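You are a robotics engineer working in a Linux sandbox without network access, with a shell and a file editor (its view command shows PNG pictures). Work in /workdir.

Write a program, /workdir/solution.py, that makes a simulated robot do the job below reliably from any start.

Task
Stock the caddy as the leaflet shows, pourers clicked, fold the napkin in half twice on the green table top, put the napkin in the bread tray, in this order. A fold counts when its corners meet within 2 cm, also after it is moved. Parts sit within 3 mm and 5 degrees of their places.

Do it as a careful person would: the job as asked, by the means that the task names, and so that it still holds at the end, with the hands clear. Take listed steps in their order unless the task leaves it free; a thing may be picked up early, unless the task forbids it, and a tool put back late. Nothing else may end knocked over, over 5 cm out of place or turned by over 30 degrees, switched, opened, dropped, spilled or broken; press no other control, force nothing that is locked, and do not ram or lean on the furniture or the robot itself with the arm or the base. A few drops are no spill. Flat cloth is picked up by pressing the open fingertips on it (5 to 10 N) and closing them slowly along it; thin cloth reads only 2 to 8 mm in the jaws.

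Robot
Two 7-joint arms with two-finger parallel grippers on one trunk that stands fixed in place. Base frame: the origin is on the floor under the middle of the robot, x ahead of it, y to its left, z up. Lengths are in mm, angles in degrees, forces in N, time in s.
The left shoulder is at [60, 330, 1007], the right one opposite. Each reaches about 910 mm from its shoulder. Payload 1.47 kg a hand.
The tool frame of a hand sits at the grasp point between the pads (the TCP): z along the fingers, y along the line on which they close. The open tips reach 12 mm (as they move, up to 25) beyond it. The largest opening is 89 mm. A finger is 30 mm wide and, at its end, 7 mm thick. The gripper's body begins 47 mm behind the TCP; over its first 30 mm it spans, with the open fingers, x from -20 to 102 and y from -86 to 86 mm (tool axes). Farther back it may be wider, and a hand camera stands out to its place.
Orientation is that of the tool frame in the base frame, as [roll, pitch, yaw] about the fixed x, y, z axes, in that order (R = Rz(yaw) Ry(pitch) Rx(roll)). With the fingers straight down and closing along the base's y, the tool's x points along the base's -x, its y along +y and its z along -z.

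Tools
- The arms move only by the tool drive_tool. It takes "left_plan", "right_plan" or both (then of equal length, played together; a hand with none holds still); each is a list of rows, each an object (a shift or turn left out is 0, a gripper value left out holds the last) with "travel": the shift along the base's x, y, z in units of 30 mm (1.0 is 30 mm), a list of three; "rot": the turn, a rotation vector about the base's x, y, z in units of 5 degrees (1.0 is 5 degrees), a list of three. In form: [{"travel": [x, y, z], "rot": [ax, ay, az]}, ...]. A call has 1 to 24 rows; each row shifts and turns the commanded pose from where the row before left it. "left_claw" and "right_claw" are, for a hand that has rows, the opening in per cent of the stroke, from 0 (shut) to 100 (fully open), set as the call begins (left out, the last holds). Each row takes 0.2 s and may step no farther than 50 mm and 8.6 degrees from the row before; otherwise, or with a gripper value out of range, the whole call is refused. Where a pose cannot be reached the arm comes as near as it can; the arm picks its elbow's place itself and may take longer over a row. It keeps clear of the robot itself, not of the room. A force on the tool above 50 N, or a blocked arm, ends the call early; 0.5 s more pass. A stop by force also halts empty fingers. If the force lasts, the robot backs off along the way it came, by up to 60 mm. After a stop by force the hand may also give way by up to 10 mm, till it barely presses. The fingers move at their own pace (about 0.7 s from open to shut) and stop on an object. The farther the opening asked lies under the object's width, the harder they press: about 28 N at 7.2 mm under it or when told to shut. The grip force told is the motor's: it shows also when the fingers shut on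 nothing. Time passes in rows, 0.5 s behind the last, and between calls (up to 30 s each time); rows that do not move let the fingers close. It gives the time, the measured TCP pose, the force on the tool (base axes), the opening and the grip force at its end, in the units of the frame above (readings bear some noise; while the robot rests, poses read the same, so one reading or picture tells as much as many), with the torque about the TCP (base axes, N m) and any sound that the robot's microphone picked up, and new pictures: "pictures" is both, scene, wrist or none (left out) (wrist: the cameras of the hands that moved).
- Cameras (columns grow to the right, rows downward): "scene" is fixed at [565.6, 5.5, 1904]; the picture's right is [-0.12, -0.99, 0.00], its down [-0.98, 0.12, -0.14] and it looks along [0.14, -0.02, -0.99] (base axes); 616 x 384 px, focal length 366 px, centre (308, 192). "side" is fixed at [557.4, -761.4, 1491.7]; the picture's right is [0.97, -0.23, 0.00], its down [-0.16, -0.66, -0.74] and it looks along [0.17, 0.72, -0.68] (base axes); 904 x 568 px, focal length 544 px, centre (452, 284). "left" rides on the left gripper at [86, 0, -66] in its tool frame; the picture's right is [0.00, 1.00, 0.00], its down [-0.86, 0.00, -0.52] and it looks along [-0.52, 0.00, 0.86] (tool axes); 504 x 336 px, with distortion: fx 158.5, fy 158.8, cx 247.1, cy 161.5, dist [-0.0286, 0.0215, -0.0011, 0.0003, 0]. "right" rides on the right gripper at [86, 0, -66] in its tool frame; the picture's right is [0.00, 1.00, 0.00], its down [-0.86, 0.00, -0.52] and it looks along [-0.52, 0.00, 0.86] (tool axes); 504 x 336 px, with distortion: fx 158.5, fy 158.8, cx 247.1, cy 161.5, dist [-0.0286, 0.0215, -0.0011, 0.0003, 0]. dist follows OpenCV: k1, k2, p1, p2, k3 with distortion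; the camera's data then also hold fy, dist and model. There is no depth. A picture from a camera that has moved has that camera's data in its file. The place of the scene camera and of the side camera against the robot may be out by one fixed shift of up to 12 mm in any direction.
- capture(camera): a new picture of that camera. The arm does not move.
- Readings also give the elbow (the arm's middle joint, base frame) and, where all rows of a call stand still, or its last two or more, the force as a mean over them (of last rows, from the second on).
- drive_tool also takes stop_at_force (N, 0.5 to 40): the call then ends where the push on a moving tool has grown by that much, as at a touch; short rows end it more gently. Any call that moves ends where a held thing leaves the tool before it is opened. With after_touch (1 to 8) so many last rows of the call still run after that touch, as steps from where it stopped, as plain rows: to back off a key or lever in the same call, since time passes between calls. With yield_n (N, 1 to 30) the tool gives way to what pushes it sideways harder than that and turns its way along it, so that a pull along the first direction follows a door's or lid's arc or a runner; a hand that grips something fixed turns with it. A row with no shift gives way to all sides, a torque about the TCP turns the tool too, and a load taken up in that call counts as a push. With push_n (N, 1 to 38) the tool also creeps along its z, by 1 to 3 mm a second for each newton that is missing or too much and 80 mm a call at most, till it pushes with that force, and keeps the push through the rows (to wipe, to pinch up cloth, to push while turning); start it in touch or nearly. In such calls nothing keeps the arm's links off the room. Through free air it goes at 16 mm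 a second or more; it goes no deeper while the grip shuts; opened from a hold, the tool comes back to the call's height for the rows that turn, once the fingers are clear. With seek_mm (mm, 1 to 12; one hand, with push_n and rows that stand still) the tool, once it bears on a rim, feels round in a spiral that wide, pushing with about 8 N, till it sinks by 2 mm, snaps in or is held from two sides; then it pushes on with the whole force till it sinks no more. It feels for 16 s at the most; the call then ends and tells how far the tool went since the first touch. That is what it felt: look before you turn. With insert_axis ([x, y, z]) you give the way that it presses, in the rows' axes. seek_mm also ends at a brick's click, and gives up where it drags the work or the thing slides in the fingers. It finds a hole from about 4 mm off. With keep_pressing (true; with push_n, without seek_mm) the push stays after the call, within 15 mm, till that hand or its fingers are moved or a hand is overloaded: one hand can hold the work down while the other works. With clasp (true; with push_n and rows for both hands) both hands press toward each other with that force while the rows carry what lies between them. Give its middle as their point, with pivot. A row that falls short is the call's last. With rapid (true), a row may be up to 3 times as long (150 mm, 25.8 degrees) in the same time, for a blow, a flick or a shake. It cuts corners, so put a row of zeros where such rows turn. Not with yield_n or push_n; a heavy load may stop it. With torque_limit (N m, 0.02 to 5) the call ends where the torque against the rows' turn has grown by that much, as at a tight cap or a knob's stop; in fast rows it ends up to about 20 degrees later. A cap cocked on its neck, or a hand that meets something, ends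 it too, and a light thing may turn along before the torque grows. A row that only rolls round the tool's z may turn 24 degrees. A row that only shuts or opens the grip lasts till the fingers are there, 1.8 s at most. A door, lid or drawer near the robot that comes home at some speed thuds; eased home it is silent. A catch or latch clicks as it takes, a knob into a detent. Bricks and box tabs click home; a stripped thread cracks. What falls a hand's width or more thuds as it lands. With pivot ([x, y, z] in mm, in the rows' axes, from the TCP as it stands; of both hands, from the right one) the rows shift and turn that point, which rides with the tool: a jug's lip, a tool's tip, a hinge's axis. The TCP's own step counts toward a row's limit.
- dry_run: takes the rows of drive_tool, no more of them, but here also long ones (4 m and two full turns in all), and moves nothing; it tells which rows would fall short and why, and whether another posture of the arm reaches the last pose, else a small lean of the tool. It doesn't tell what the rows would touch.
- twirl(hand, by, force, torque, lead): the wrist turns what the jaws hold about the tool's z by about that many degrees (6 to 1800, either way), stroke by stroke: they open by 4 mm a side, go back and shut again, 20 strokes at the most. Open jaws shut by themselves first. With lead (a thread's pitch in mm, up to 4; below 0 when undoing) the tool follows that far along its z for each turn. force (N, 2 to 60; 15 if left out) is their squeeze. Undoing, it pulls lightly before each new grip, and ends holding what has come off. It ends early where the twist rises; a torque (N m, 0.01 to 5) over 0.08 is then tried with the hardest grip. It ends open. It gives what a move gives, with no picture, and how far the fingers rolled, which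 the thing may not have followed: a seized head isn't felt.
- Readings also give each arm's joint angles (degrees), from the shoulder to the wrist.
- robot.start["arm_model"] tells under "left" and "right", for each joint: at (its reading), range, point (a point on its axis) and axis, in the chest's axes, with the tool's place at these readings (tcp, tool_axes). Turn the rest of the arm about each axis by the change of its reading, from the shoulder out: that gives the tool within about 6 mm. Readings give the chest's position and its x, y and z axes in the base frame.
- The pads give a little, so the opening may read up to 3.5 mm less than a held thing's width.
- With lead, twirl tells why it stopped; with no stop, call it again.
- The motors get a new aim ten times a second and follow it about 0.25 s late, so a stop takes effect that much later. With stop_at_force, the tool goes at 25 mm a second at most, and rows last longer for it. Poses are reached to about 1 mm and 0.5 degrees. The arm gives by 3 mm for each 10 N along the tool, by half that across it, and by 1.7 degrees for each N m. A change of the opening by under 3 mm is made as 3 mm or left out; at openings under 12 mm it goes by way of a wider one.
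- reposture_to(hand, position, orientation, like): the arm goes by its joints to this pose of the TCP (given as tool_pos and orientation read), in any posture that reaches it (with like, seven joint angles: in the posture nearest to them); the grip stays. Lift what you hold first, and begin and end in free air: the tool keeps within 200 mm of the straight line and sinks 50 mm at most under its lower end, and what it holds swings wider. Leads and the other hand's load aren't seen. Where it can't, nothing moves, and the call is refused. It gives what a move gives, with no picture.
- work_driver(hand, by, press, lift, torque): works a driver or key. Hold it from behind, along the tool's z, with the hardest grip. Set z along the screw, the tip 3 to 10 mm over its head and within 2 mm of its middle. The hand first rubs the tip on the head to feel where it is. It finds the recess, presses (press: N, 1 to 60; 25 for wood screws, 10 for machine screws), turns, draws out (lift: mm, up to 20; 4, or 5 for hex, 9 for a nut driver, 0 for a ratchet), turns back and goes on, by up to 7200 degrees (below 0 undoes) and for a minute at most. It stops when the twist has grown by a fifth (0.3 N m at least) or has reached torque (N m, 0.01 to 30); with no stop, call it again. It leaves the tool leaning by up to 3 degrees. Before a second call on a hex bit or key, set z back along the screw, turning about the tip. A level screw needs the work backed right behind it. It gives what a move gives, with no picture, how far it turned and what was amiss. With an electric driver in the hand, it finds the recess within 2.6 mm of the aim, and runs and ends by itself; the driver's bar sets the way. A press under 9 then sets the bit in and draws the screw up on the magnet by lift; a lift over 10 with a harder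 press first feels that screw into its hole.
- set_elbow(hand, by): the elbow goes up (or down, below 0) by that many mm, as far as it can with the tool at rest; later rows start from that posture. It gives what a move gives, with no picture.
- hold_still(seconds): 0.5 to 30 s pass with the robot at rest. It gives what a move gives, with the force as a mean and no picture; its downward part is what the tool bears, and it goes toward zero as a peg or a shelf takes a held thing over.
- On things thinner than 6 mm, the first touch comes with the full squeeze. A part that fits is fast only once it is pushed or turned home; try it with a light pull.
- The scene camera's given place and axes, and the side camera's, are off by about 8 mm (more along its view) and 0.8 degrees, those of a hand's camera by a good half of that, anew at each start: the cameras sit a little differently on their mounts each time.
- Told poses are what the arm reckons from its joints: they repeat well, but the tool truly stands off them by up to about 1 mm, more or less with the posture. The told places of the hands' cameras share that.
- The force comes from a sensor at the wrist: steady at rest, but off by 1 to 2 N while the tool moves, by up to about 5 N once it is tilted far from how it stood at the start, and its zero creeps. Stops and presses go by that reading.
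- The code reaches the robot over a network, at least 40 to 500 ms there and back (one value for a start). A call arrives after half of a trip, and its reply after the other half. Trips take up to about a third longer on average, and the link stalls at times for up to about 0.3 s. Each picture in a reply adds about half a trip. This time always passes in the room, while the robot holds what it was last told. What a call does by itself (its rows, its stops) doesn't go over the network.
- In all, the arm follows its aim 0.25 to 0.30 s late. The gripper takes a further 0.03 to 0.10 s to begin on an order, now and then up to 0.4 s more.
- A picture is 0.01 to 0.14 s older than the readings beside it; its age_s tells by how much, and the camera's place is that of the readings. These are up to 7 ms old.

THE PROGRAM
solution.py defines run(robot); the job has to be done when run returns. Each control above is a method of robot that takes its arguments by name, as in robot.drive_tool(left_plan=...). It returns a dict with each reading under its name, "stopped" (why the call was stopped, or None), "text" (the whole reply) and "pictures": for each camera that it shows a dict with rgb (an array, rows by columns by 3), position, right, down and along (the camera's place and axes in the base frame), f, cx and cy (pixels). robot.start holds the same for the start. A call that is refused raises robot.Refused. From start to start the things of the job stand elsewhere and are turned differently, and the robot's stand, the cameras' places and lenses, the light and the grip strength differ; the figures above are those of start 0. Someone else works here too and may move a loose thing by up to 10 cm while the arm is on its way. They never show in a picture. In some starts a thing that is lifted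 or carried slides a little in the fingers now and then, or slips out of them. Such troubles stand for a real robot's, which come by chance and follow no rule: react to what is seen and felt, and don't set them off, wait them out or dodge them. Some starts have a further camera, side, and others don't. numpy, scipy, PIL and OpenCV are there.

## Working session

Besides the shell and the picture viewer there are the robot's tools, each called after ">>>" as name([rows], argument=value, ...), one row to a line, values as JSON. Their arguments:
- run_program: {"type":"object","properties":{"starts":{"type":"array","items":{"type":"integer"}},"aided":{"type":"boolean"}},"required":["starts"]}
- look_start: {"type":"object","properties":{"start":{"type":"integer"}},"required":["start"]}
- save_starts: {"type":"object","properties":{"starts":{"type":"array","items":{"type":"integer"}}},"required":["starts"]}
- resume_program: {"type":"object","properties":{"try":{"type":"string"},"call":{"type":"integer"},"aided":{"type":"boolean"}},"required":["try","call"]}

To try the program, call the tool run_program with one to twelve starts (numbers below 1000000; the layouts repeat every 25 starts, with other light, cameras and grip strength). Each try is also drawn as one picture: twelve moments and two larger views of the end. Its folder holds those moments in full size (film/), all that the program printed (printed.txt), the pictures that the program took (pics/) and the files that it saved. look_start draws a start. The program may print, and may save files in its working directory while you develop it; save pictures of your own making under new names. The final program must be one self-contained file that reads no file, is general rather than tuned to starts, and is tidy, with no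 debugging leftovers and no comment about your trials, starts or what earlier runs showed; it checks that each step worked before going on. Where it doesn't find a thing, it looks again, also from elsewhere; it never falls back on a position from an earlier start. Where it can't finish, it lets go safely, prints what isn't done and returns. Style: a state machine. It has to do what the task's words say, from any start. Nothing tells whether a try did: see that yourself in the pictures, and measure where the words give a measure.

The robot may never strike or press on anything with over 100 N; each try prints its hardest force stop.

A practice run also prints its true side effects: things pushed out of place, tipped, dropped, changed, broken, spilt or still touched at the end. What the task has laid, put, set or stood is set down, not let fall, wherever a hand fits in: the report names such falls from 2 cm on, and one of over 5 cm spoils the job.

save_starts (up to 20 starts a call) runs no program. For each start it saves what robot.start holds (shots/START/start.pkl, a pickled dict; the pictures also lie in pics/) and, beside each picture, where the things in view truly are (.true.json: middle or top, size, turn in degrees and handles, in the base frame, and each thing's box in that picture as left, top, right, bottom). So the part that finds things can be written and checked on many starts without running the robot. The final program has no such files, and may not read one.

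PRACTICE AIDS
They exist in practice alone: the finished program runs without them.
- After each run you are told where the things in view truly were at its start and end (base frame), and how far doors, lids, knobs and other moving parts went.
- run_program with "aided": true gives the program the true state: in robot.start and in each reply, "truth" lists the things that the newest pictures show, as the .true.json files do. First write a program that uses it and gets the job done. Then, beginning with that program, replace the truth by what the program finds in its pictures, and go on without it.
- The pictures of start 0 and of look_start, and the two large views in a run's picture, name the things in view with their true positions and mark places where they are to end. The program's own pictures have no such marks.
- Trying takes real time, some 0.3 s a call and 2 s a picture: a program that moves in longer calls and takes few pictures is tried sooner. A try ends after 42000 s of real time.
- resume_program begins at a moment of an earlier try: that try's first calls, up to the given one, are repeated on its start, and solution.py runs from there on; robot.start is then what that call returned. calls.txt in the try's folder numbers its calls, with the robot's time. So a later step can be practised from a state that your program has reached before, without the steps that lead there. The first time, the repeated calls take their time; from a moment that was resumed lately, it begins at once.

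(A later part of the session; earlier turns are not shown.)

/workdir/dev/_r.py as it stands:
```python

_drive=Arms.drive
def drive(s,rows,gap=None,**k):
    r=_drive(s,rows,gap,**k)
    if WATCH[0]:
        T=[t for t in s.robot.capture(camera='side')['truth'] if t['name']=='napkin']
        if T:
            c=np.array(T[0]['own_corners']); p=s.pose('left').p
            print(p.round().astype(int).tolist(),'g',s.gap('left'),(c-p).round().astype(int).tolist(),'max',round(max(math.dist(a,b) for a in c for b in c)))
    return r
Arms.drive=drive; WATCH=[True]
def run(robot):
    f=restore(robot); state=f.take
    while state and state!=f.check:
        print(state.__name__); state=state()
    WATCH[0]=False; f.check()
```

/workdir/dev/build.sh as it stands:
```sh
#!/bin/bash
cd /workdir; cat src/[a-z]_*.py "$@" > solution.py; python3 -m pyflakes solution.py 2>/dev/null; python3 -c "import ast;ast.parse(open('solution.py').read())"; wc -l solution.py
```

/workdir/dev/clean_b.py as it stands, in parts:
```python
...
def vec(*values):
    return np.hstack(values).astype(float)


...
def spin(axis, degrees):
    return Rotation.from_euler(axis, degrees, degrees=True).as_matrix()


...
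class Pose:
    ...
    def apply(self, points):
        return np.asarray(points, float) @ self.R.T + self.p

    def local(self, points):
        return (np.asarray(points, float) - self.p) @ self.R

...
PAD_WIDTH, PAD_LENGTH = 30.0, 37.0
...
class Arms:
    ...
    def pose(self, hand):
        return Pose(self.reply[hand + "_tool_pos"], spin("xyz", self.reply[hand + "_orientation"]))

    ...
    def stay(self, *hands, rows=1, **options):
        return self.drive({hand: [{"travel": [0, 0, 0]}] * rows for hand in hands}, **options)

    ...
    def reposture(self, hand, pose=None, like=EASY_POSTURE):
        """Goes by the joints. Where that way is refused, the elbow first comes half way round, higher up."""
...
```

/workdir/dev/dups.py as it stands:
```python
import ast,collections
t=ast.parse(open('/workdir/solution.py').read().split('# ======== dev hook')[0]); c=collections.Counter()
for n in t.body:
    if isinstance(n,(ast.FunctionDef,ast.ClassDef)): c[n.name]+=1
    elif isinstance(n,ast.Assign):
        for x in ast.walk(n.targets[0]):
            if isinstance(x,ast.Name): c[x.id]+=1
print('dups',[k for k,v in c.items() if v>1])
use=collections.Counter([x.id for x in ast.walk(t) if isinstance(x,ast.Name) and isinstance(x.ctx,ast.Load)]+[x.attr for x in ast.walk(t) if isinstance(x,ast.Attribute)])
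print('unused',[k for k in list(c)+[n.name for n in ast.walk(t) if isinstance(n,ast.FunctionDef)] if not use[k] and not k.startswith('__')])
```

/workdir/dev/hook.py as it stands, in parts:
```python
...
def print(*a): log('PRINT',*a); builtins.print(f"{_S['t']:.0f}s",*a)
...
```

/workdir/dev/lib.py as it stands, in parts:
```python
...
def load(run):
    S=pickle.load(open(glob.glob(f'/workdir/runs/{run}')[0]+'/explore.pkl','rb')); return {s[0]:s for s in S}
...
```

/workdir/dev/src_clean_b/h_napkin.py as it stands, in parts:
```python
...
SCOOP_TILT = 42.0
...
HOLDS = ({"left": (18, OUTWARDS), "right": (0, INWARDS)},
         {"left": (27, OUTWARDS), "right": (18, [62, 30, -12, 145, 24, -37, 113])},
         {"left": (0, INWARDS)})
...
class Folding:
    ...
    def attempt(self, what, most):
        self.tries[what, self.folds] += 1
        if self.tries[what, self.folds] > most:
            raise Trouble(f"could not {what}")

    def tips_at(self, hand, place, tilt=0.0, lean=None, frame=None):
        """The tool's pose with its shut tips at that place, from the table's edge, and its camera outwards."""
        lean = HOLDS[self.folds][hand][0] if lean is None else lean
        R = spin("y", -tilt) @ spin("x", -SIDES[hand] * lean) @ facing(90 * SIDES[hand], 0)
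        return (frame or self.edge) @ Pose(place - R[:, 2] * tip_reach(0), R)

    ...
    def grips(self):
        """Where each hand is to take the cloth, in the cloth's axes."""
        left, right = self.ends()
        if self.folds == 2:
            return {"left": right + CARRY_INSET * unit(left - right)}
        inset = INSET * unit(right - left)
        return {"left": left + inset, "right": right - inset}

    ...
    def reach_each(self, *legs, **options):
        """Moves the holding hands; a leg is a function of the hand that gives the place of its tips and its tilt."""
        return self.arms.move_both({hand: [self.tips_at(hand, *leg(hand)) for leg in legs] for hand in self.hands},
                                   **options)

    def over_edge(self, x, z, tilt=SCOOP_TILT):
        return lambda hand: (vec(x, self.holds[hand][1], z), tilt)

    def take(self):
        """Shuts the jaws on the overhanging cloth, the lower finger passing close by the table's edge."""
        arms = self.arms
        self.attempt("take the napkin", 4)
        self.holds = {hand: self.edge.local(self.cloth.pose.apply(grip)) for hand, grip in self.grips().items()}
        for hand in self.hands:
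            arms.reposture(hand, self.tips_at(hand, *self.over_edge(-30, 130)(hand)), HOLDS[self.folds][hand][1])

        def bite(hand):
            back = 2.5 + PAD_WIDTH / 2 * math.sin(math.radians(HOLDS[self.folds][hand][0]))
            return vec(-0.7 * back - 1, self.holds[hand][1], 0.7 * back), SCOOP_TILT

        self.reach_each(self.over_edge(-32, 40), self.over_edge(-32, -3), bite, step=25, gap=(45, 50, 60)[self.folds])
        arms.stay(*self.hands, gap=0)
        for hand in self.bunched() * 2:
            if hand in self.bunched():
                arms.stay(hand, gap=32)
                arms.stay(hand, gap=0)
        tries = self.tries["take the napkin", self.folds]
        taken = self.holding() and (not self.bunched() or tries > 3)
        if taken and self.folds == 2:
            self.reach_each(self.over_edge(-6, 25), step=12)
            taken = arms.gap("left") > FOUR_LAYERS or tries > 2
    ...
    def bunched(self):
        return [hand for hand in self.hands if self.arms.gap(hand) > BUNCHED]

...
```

```bash
cd /workdir; python3 - <<'E'
p='src/h_napkin.py'; s=open(p).read()
a=s.index("    def take(self):"); b=s.index("        for hand in self.bunched() * 2:")
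s=s[:a]+'''    def bite(self, gap=0.0, x=0.0, z=0.0):
        """The leg that brings the lower finger to the table's edge when the jaws stand at that gap, or that far off."""
        def leg(hand):
            back = 2.5 + PAD_WIDTH / 2 * math.sin(math.radians(HOLDS[self.folds][hand][0]))
            across = gap / 2 * spin("y", -SCOOP_TILT)[:, 0]
            return vec(x - 0.7 * back - 1, self.holds[hand][1], z + 0.7 * back) + across, SCOOP_TILT
        return leg

    def take(self):
        """Shuts the jaws on the overhanging cloth, the lower finger passing close by the table's edge.

        The lowest of four layers may droop, so there that finger comes up from below, and the jaws shut in steps.
        """
        arms, opening = self.arms, (45, 50, 60)[self.folds]
        self.attempt("take the napkin", 4)
        self.holds = {hand: self.edge.local(self.cloth.pose.apply(grip)) for hand, grip in self.grips().items()}
        for hand in self.hands:
            arms.reposture(hand, self.tips_at(hand, *self.over_edge(-30, 130)(hand)), HOLDS[self.folds][hand][1])
        legs = [self.over_edge(-32, 40), self.over_edge(-32, -3), self.bite()]
        if self.folds == 2:
            self.reach_each(*legs[:2], self.bite(opening, -5, -28), step=25, gap=opening)
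            self.reach_each(self.bite(opening, -2, -2), step=8)
            for gap in (40, 20):
                self.reach_each(self.bite(gap), step=8)
                arms.stay("left", gap=gap)
            self.reach_each(self.bite(), step=8)
        else:
            self.reach_each(*legs, step=25, gap=opening)
        arms.stay(*self.hands, gap=0)
'''+s[b:]
open(p,'w').write(s)
E
python3 -c "
exec(open('dev/lib.py').read())
print(spin('y',-42)[:,0])"; dev/build.sh dev/_state_028_start160.py dev/_r.py
```

```text
[0.74 0.   0.67]
2048 solution.py
```

>>> resume_program(try="028_start160", call=494, aided=true)

```text
start 160: the program ran to its end; ended at 749 s after 39 calls; force stops 0; side effects: none; picture: runs/030_start160/film.png
truly, at the start (base frame, mm): oil bottle middle [704.0, -147.0, 790.0], turned -105.0 degrees; number stand middle [694.0, -216.0, 800.0], turned -94.0 degrees; vinegar bottle middle [686.0, -330.0, 790.0], turned -77.0 degrees; salt shaker middle [599.0, -95.0, 772.0], turned -77.0 degrees; toothpick pot middle [736.0, -406.0, 767.0], turned -81.0 degrees; pepper shaker middle [626.0, -204.0, 772.0], turned -115.0 degrees; toothpick cover middle [536.0, -270.0, 756.0], turned -80.0 degrees; table number middle [586.0, -377.0, 769.0], turned -59.0 degrees; pourer middle [540.0, -77.0, 760.0], turned -75.0 degrees; pourer middle [624.0, -270.0, 760.0], turned -121.0 degrees; napkin middle [735.0, 99.0, 740.0], its own corners [[561.0, 279.0, 741.0], [559.0, -65.0, 741.0], [900.0, -73.0, 741.0], [903.0, 270.0, 741.0]], 100% lying open; green table top top [925.0, 100.0, 740.0], turned -90.0 degrees; bread tray top [658.0, 450.0, 746.0], turned -102.0 degrees; cruet caddy middle [810.0, -225.0, 751.0], turned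 -90.0 degrees
truly, at the end (base frame, mm): oil bottle middle [838.0, -164.0, 798.0], turned -137.0 degrees; number stand middle [837.0, -225.0, 808.0], turned -102.0 degrees; vinegar bottle middle [838.0, -286.0, 798.0], turned -58.0 degrees; salt shaker middle [778.0, -166.0, 780.0], turned -110.0 degrees; pepper shaker middle [778.0, -285.0, 780.0], turned -118.0 degrees; toothpick cover middle [779.0, -225.0, 792.0], turned -87.0 degrees; table number middle [838.0, -225.0, 879.0], turned -90.0 degrees; pourer middle [838.0, -164.0, 858.0], turned -139.0 degrees; pourer middle [838.0, -286.0, 858.0], turned -114.0 degrees; napkin middle [645.0, 447.0, 750.0], its own corners [[549.0, 389.0, 747.0], [554.0, 389.0, 748.0], [556.0, 396.0, 750.0], [547.0, 393.0, 747.0]], 27% lying open; green table top top [925.0, 100.0, 740.0], turned -90.0 degrees; bread tray top [658.0, 450.0, 746.0], turned -102.0 degrees; bread tray middle [658.0, 450.0, 757.0], turned -102.0 degrees
take
[494, 47, 753] g 60.1 [[-22, -40, -17], [-18, -37, -15], [-20, -28, -13], [-16, -37, -23]] max 14
[496, 47, 778] g 60.1 [[-21, -40, -23], [-17, -37, -22], [-18, -28, -21], [-17, -37, -27]] max 13
[492, 47, 774] g 60.1 [[-19, -40, -26], [-16, -37, -25], [-17, -28, -24], [-15, -37, -29]] max 12
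[492, 47, 773] g 40.0 [[-14, -41, -16], [-11, -37, -16], [-12, -29, -13], [-11, -37, -22]] max 13
[484, 48, 767] g 40.0 [[-11, -41, -20], [-8, -38, -19], [-9, -29, -18], [-7, -38, -23]] max 12
[484, 47, 768] g 20.1 [[-5, -41, -10], [-3, -37, -10], [-4, -29, -8], [-2, -37, -16]] max 12
[477, 47, 760] g 20.1 [[-4, -41, -14], [-1, -37, -13], [-2, -28, -12], [0, -37, -17]] max 13
[478, 47, 763] g 4.3 [[1, -41, -5], [4, -36, -2], [4, -28, -2], [2, -36, -12]] max 14
[471, 47, 780] g 3.1 [[1, -40, -6], [4, -36, -2], [4, -28, -2], [1, -35, -14]] max 13
carry
[585, 47, 985] g 3.1 [[1, -41, -4], [3, -36, -4], [3, -28, -3], [3, -37, -10]] max 13
[739, 412, 984] g 3.1 [[-7, -40, -4], [-5, -36, -4], [-3, -28, -3], [-4, -36, -9]] max 13
[739, 412, 984] g 3.1 [[-7, -40, -4], [-5, -36, -4], [-3, -28, -3], [-4, -37, -9]] max 13
[562, 422, 781] g 3.1 [[-12, -37, -7], [-4, -35, -3], [-3, -28, -3], [-8, -34, -12]] max 13
[584, 427, 780] g 3.1 [[-8, -39, -6], [-4, -36, -4], [-2, -28, -2], [-14, -23, -16]] max 21
[584, 427, 778] g 20.1 [[-20, -38, -4], [-16, -37, -3], [-13, -31, -2], [-23, -28, -9]] max 13
[563, 432, 818] g 20.1 [[-14, -42, -71], [-9, -42, -70], [-7, -36, -68], [-16, -38, -71]] max 10
smooth
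[559, 407, 919] g 0.0 [[-10, -18, -172], [-5, -18, -171], [-3, -11, -169], [-12, -14, -172]] max 10
```

```bash
cd /workdir; dev/build.sh; python3 - <<'E'
import glob,json
for s in (155,154,159):
    out=[]
    for f in sorted(glob.glob(f'runs/028_start{s}/pics/*.json')):
        n=f.split('/')[-1]
        if n.startswith('000') or 'true' in n: continue
        p=json.load(open(f))['position']
        out.append(f"{n[:3]}{n[4]}({p[0]:.0f},{p[1]:.0f},{p[2]:.0f})")
    print(s,len(out),' '.join(out[8:]) if s!=159 else '')
E
```

```text
2025 solution.py
155 155 030r(680,-250,1151) 032r(691,-422,1086) 034r(540,-382,1086) 037r(541,-132,1086) 039r(690,-91,1085) 044r(698,-188,1061) 048r(733,-182,1002) 053r(731,-183,929) 057r(732,-184,953) 060r(873,-227,1017) 071r(840,-227,1059) 074r(729,-229,1059) 076r(567,-407,1060) 079r(599,-422,938) 085r(596,-419,890) 089r(596,-419,913) 093r(871,-224,1083) 104r(839,-229,1099) 106r(730,-229,1099) 108r(687,-119,1061) 112r(721,-109,980) 117r(724,-109,892) 121r(724,-109,916) 124r(831,-165,980) 135r(841,-167,1040) 137r(729,-168,1041) 139r(747,-389,1061) 143r(782,-391,979) 148r(778,-392,891) 151r(778,-393,915) 155r(832,-290,978) 165r(839,-287,1041) 167r(729,-288,1040) 170r(546,-147,1062) 173r(550,-148,926) 178r(680,-250,1151) 180r(690,-422,1086) 182r(540,-381,1086) 184r(540,-131,1086) 186r(691,-92,1086) 189r(624,-225,1061) 191r(516,-226,1060) 193r(546,-149,1061) 195r(436,-149,1061) 200r(604,-177,1061) 203r(551,-143,927) 208r(551,-142,879) 211r(551,-142,903) 215r(841,-167,1052) 226r(839,-167,1068) 228r(728,-168,1069) 232r(603,-175,1061) 236r(623,-220,915) 241r(625,-219,867) 244r(625,-219,891) 247r(880,-257,1041) 259r(878,-259,1040) 275r(605,-175,1060) 279r(624,-217,917) 282r(680,-252,1151) 284r(691,-421,1086) 286r(541,-381,1085) 288r(540,-132,1086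) 290r(690,-92,1086) 293r(624,-224,1061) 295r(515,-224,1061) 297r(638,-138,1061) 299r(528,-139,1061) 303r(641,-134,1061) 306r(626,-91,916) 312r(623,-92,867) 315r(623,-92,891) 318r(844,-281,1041) 337r(840,-287,1070) 339r(728,-289,1068) 341r(641,-397,1060) 344r(661,-399,940) 349r(682,-252,1150) 351r(691,-422,1086) 353r(541,-381,1086) 355r(540,-131,1086) 357r(690,-93,1086) 359r(641,-396,1061) 361r(531,-395,1061) 363r(625,-225,1061) 366r(515,-224,1061) 370r(636,-393,1061) 373r(656,-395,940) 378r(657,-394,894) 381r(656,-393,917) 384r(798,-232,981) 394r(779,-227,1041) 396r(668,-228,1040) 400r(615,-292,1061) 403r(632,-292,918) 408r(632,-288,881) 411r(632,-288,904) 415r(798,-227,1009) 424r(779,-228,1039) 426r(668,-230,1041) 430r(602,-103,1061) 433r(620,-96,950) 438r(680,-251,1150) 440r(690,-422,1087) 442r(539,-382,1086) 444r(541,-131,1086) 446r(690,-93,1086) 448r(601,-102,1061) 450r(492,-102,1061) 452r(624,-224,1062) 454r(515,-227,1061) 457r(604,-98,1061) 460r(625,-91,949) 465r(623,-91,893) 468r(624,-91,917) 471r(798,-170,981) 480r(778,-168,1041) 483r(668,-170,1041) 485r(624,-222,1061) 488r(645,-220,950) 493r(643,-219,892) 496r(642,-219,916) 499r(799,-282,980) 509r(781,-288,1041) 511r(671,-288,1041) 516l(550,101,1121) 519l(600,452,1081) 522l(556,92,1121) 535l(536,92,1091) 542l(506,363,936) 544r(501,-147,965) 547l(670,334,899) 549r(684,-148,899) 552l(692,335,873) 554r(704,-150,874) 562l(556,93,1070) 571l(535,92,1070) 579l(510,280,918) 581r(507,-87,935) 584l(698,274,865) 586r(678,-90,882) 589l(696,266,829) 591r(700,-98,847) 598l(556,93,1021) 609l(535,91,991) 612l(648,496,1081) 629l(661,498,1041)
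154 117 031r(682,-249,1150) 033r(690,-420,1085) 036r(541,-378,1085) 038r(541,-130,1086) 041r(691,-89,1085) 047r(706,-209,1060) 050r(741,-202,1000) 056r(741,-202,928) 060r(740,-202,952) 064r(874,-221,1016) 076r(839,-222,1059) 078r(730,-224,1058) 080r(555,-398,1059) 084r(589,-390,938) 090r(589,-391,889) 094r(589,-391,913) 098r(877,-223,1081) 110r(839,-222,1097) 112r(729,-223,1097) 114r(679,-136,1061) 118r(712,-126,979) 123r(711,-125,892) 127r(712,-126,914) 130r(831,-159,979) 141r(840,-163,1040) 143r(730,-163,1040) 148r(692,-346,1059) 151r(715,-374,980) 157r(715,-373,892) 160r(715,-373,915) 163r(831,-285,979) 175r(840,-282,1041) 177r(731,-282,1039) 179r(548,-161,1061) 182r(581,-150,920) 188r(581,-151,873) 191r(581,-151,896) 194r(872,-177,1046) 212r(840,-161,1070) 214r(731,-162,1066) 216r(529,-95,1060) 220r(560,-78,921) 224r(682,-249,1150) 226r(690,-419,1086) 228r(541,-378,1086) 230r(541,-128,1086) 233r(691,-90,1085) 235r(521,-17,1060) 237r(412,-16,1061) 241r(522,-18,1060) 245r(550,3,920) 250r(551,2,872) 253r(551,2,897) 257r(873,-266,1045) 274r(841,-282,1068) 276r(731,-283,1067) 278r(623,-257,1060) 281r(643,-256,939) 287r(642,-257,892) 290r(642,-256,916) 293r(799,-225,979) 301r(780,-222,1040) 303r(670,-223,1039) 307r(547,-233,1060) 310r(566,-230,916) 316r(566,-231,879) 319r(565,-231,904) 322r(800,-221,1008) 332r(780,-222,1040) 334r(670,-222,1040) 338r(611,-134,1060) 341r(630,-129,949) 346r(630,-128,893) 350r(630,-128,916) 353r(800,-165,980) 360r(780,-163,1040) 362r(670,-163,1040) 367r(681,-283,1060) 370r(700,-283,950) 375r(700,-282,892) 378r(700,-282,916) 381r(800,-279,978) 391r(780,-282,1040) 393r(669,-282,1040) 398l(550,100,1120) 400l(600,450,1081) 403l(558,92,1120) 415l(538,93,1091) 423l(511,366,935) 425r(503,-143,965) 428l(678,337,898) 430r(677,-147,898) 433l(698,337,872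) 435r(696,-146,872) 442l(558,93,1070) 452l(538,92,1070) 461l(538,92,1070) 470l(538,93,1070) 477l(514,282,917) 479r(508,-83,934) 482l(717,276,864) 484r(674,-84,882) 488l(708,271,828) 490r(700,-92,846) 497l(558,93,1020) 506l(537,92,990) 516l(538,94,989) 519l(623,445,1079) 536l(633,446,1041)
159 146 
```

```bash
cd /workdir && ls && wc -l src/*.py solution.py
```

```text
dev
pics
runs
shots
solution.py
src
start0
view
   102 src/a_geometry.py
   146 src/b_things.py
   546 src/c_vision.py
   156 src/d_arms.py
   111 src/e_plan.py
    86 src/e_right.py
   409 src/f_caddy.py
   104 src/g_cloth.py
   340 src/h_napkin.py
    25 src/i_run.py
  2025 solution.py
  4050 total
```

```bash
cd /workdir && cat dev/build.sh && dev/build.sh && awk 'length>120' src/*.py | head && python3 dev/dups.py && cat dev/corners.py
```

```text
#!/bin/bash
cd /workdir; cat src/[a-z]_*.py "$@" > solution.py; python3 -m pyflakes solution.py 2>/dev/null; python3 -c "import ast;ast.parse(open('solution.py').read())"; wc -l solution.py
2025 solution.py
dups []
unused []
import numpy as np,itertools,sys
C={150:([[695,324,748],[695,329,749],[693,330,749],[700,331,747]],(760,420,-80),(756,421)),
151:([[613,382,747],[616,385,749],[616,386,750],[613,384,747]],(699,458,-95),(698,456)),
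152:([[727,345,748],[729,349,749],[725,355,750],[731,351,747]],(758,450,-61),(761,458)),
153:([[713,343,748],[714,346,749],[713,346,750],[716,349,747]],(765,440,-75),(765,444)),
154:([[627,372,748],[630,376,749],[629,379,750],[630,378,747]],(721,447,-98),(715,441)),
155:([[726,389,748],[727,394,749],[722,394,750],[726,396,747]],(751,496,-60),(753,502)),
156:([[589,488,748],[591,486,749],[590,490,752],[594,487,747]],(697,468,-57),(697,460)),
157:([[627,425,747],[629,426,758],[628,437,761],[642,435,747]],(748,453,-122),(735,456)),
158:([[594,485,748],[596,484,749],[598,486,750],[602,484,747]],(702,464,-59),(704,458)),
159:([[683,357,748],[689,358,749],[685,360,749],[687,361,747]],(761,437,-90),(763,436)),
160:([[567,387,750],[563,391,756],[559,399,755],[577,404,747]],(658,450,-102),(657,442)),
161:([[687,352,748],[689,357,749],[687,362,750],[689,357,747]],(729,456,-66),(729,462))}
for k,(c,t,m) in C.items():
    c=np.array(c,float); a=np.radians((t[2]+15+45)%90-45-15); R=np.array([[np.cos(a),-np.sin(a)],[np.sin(a),np.cos(a)]])
    print(k,'max %.1f'%max(np.linalg.norm(a-b) for a,b in itertools.combinations(c,2)),'frame',round(np.degrees(a)),np.round((c[:,:2]-t[:2])@R).astype(int).tolist(),'mid',np.round((np.array(m)-t[:2])@R))
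```

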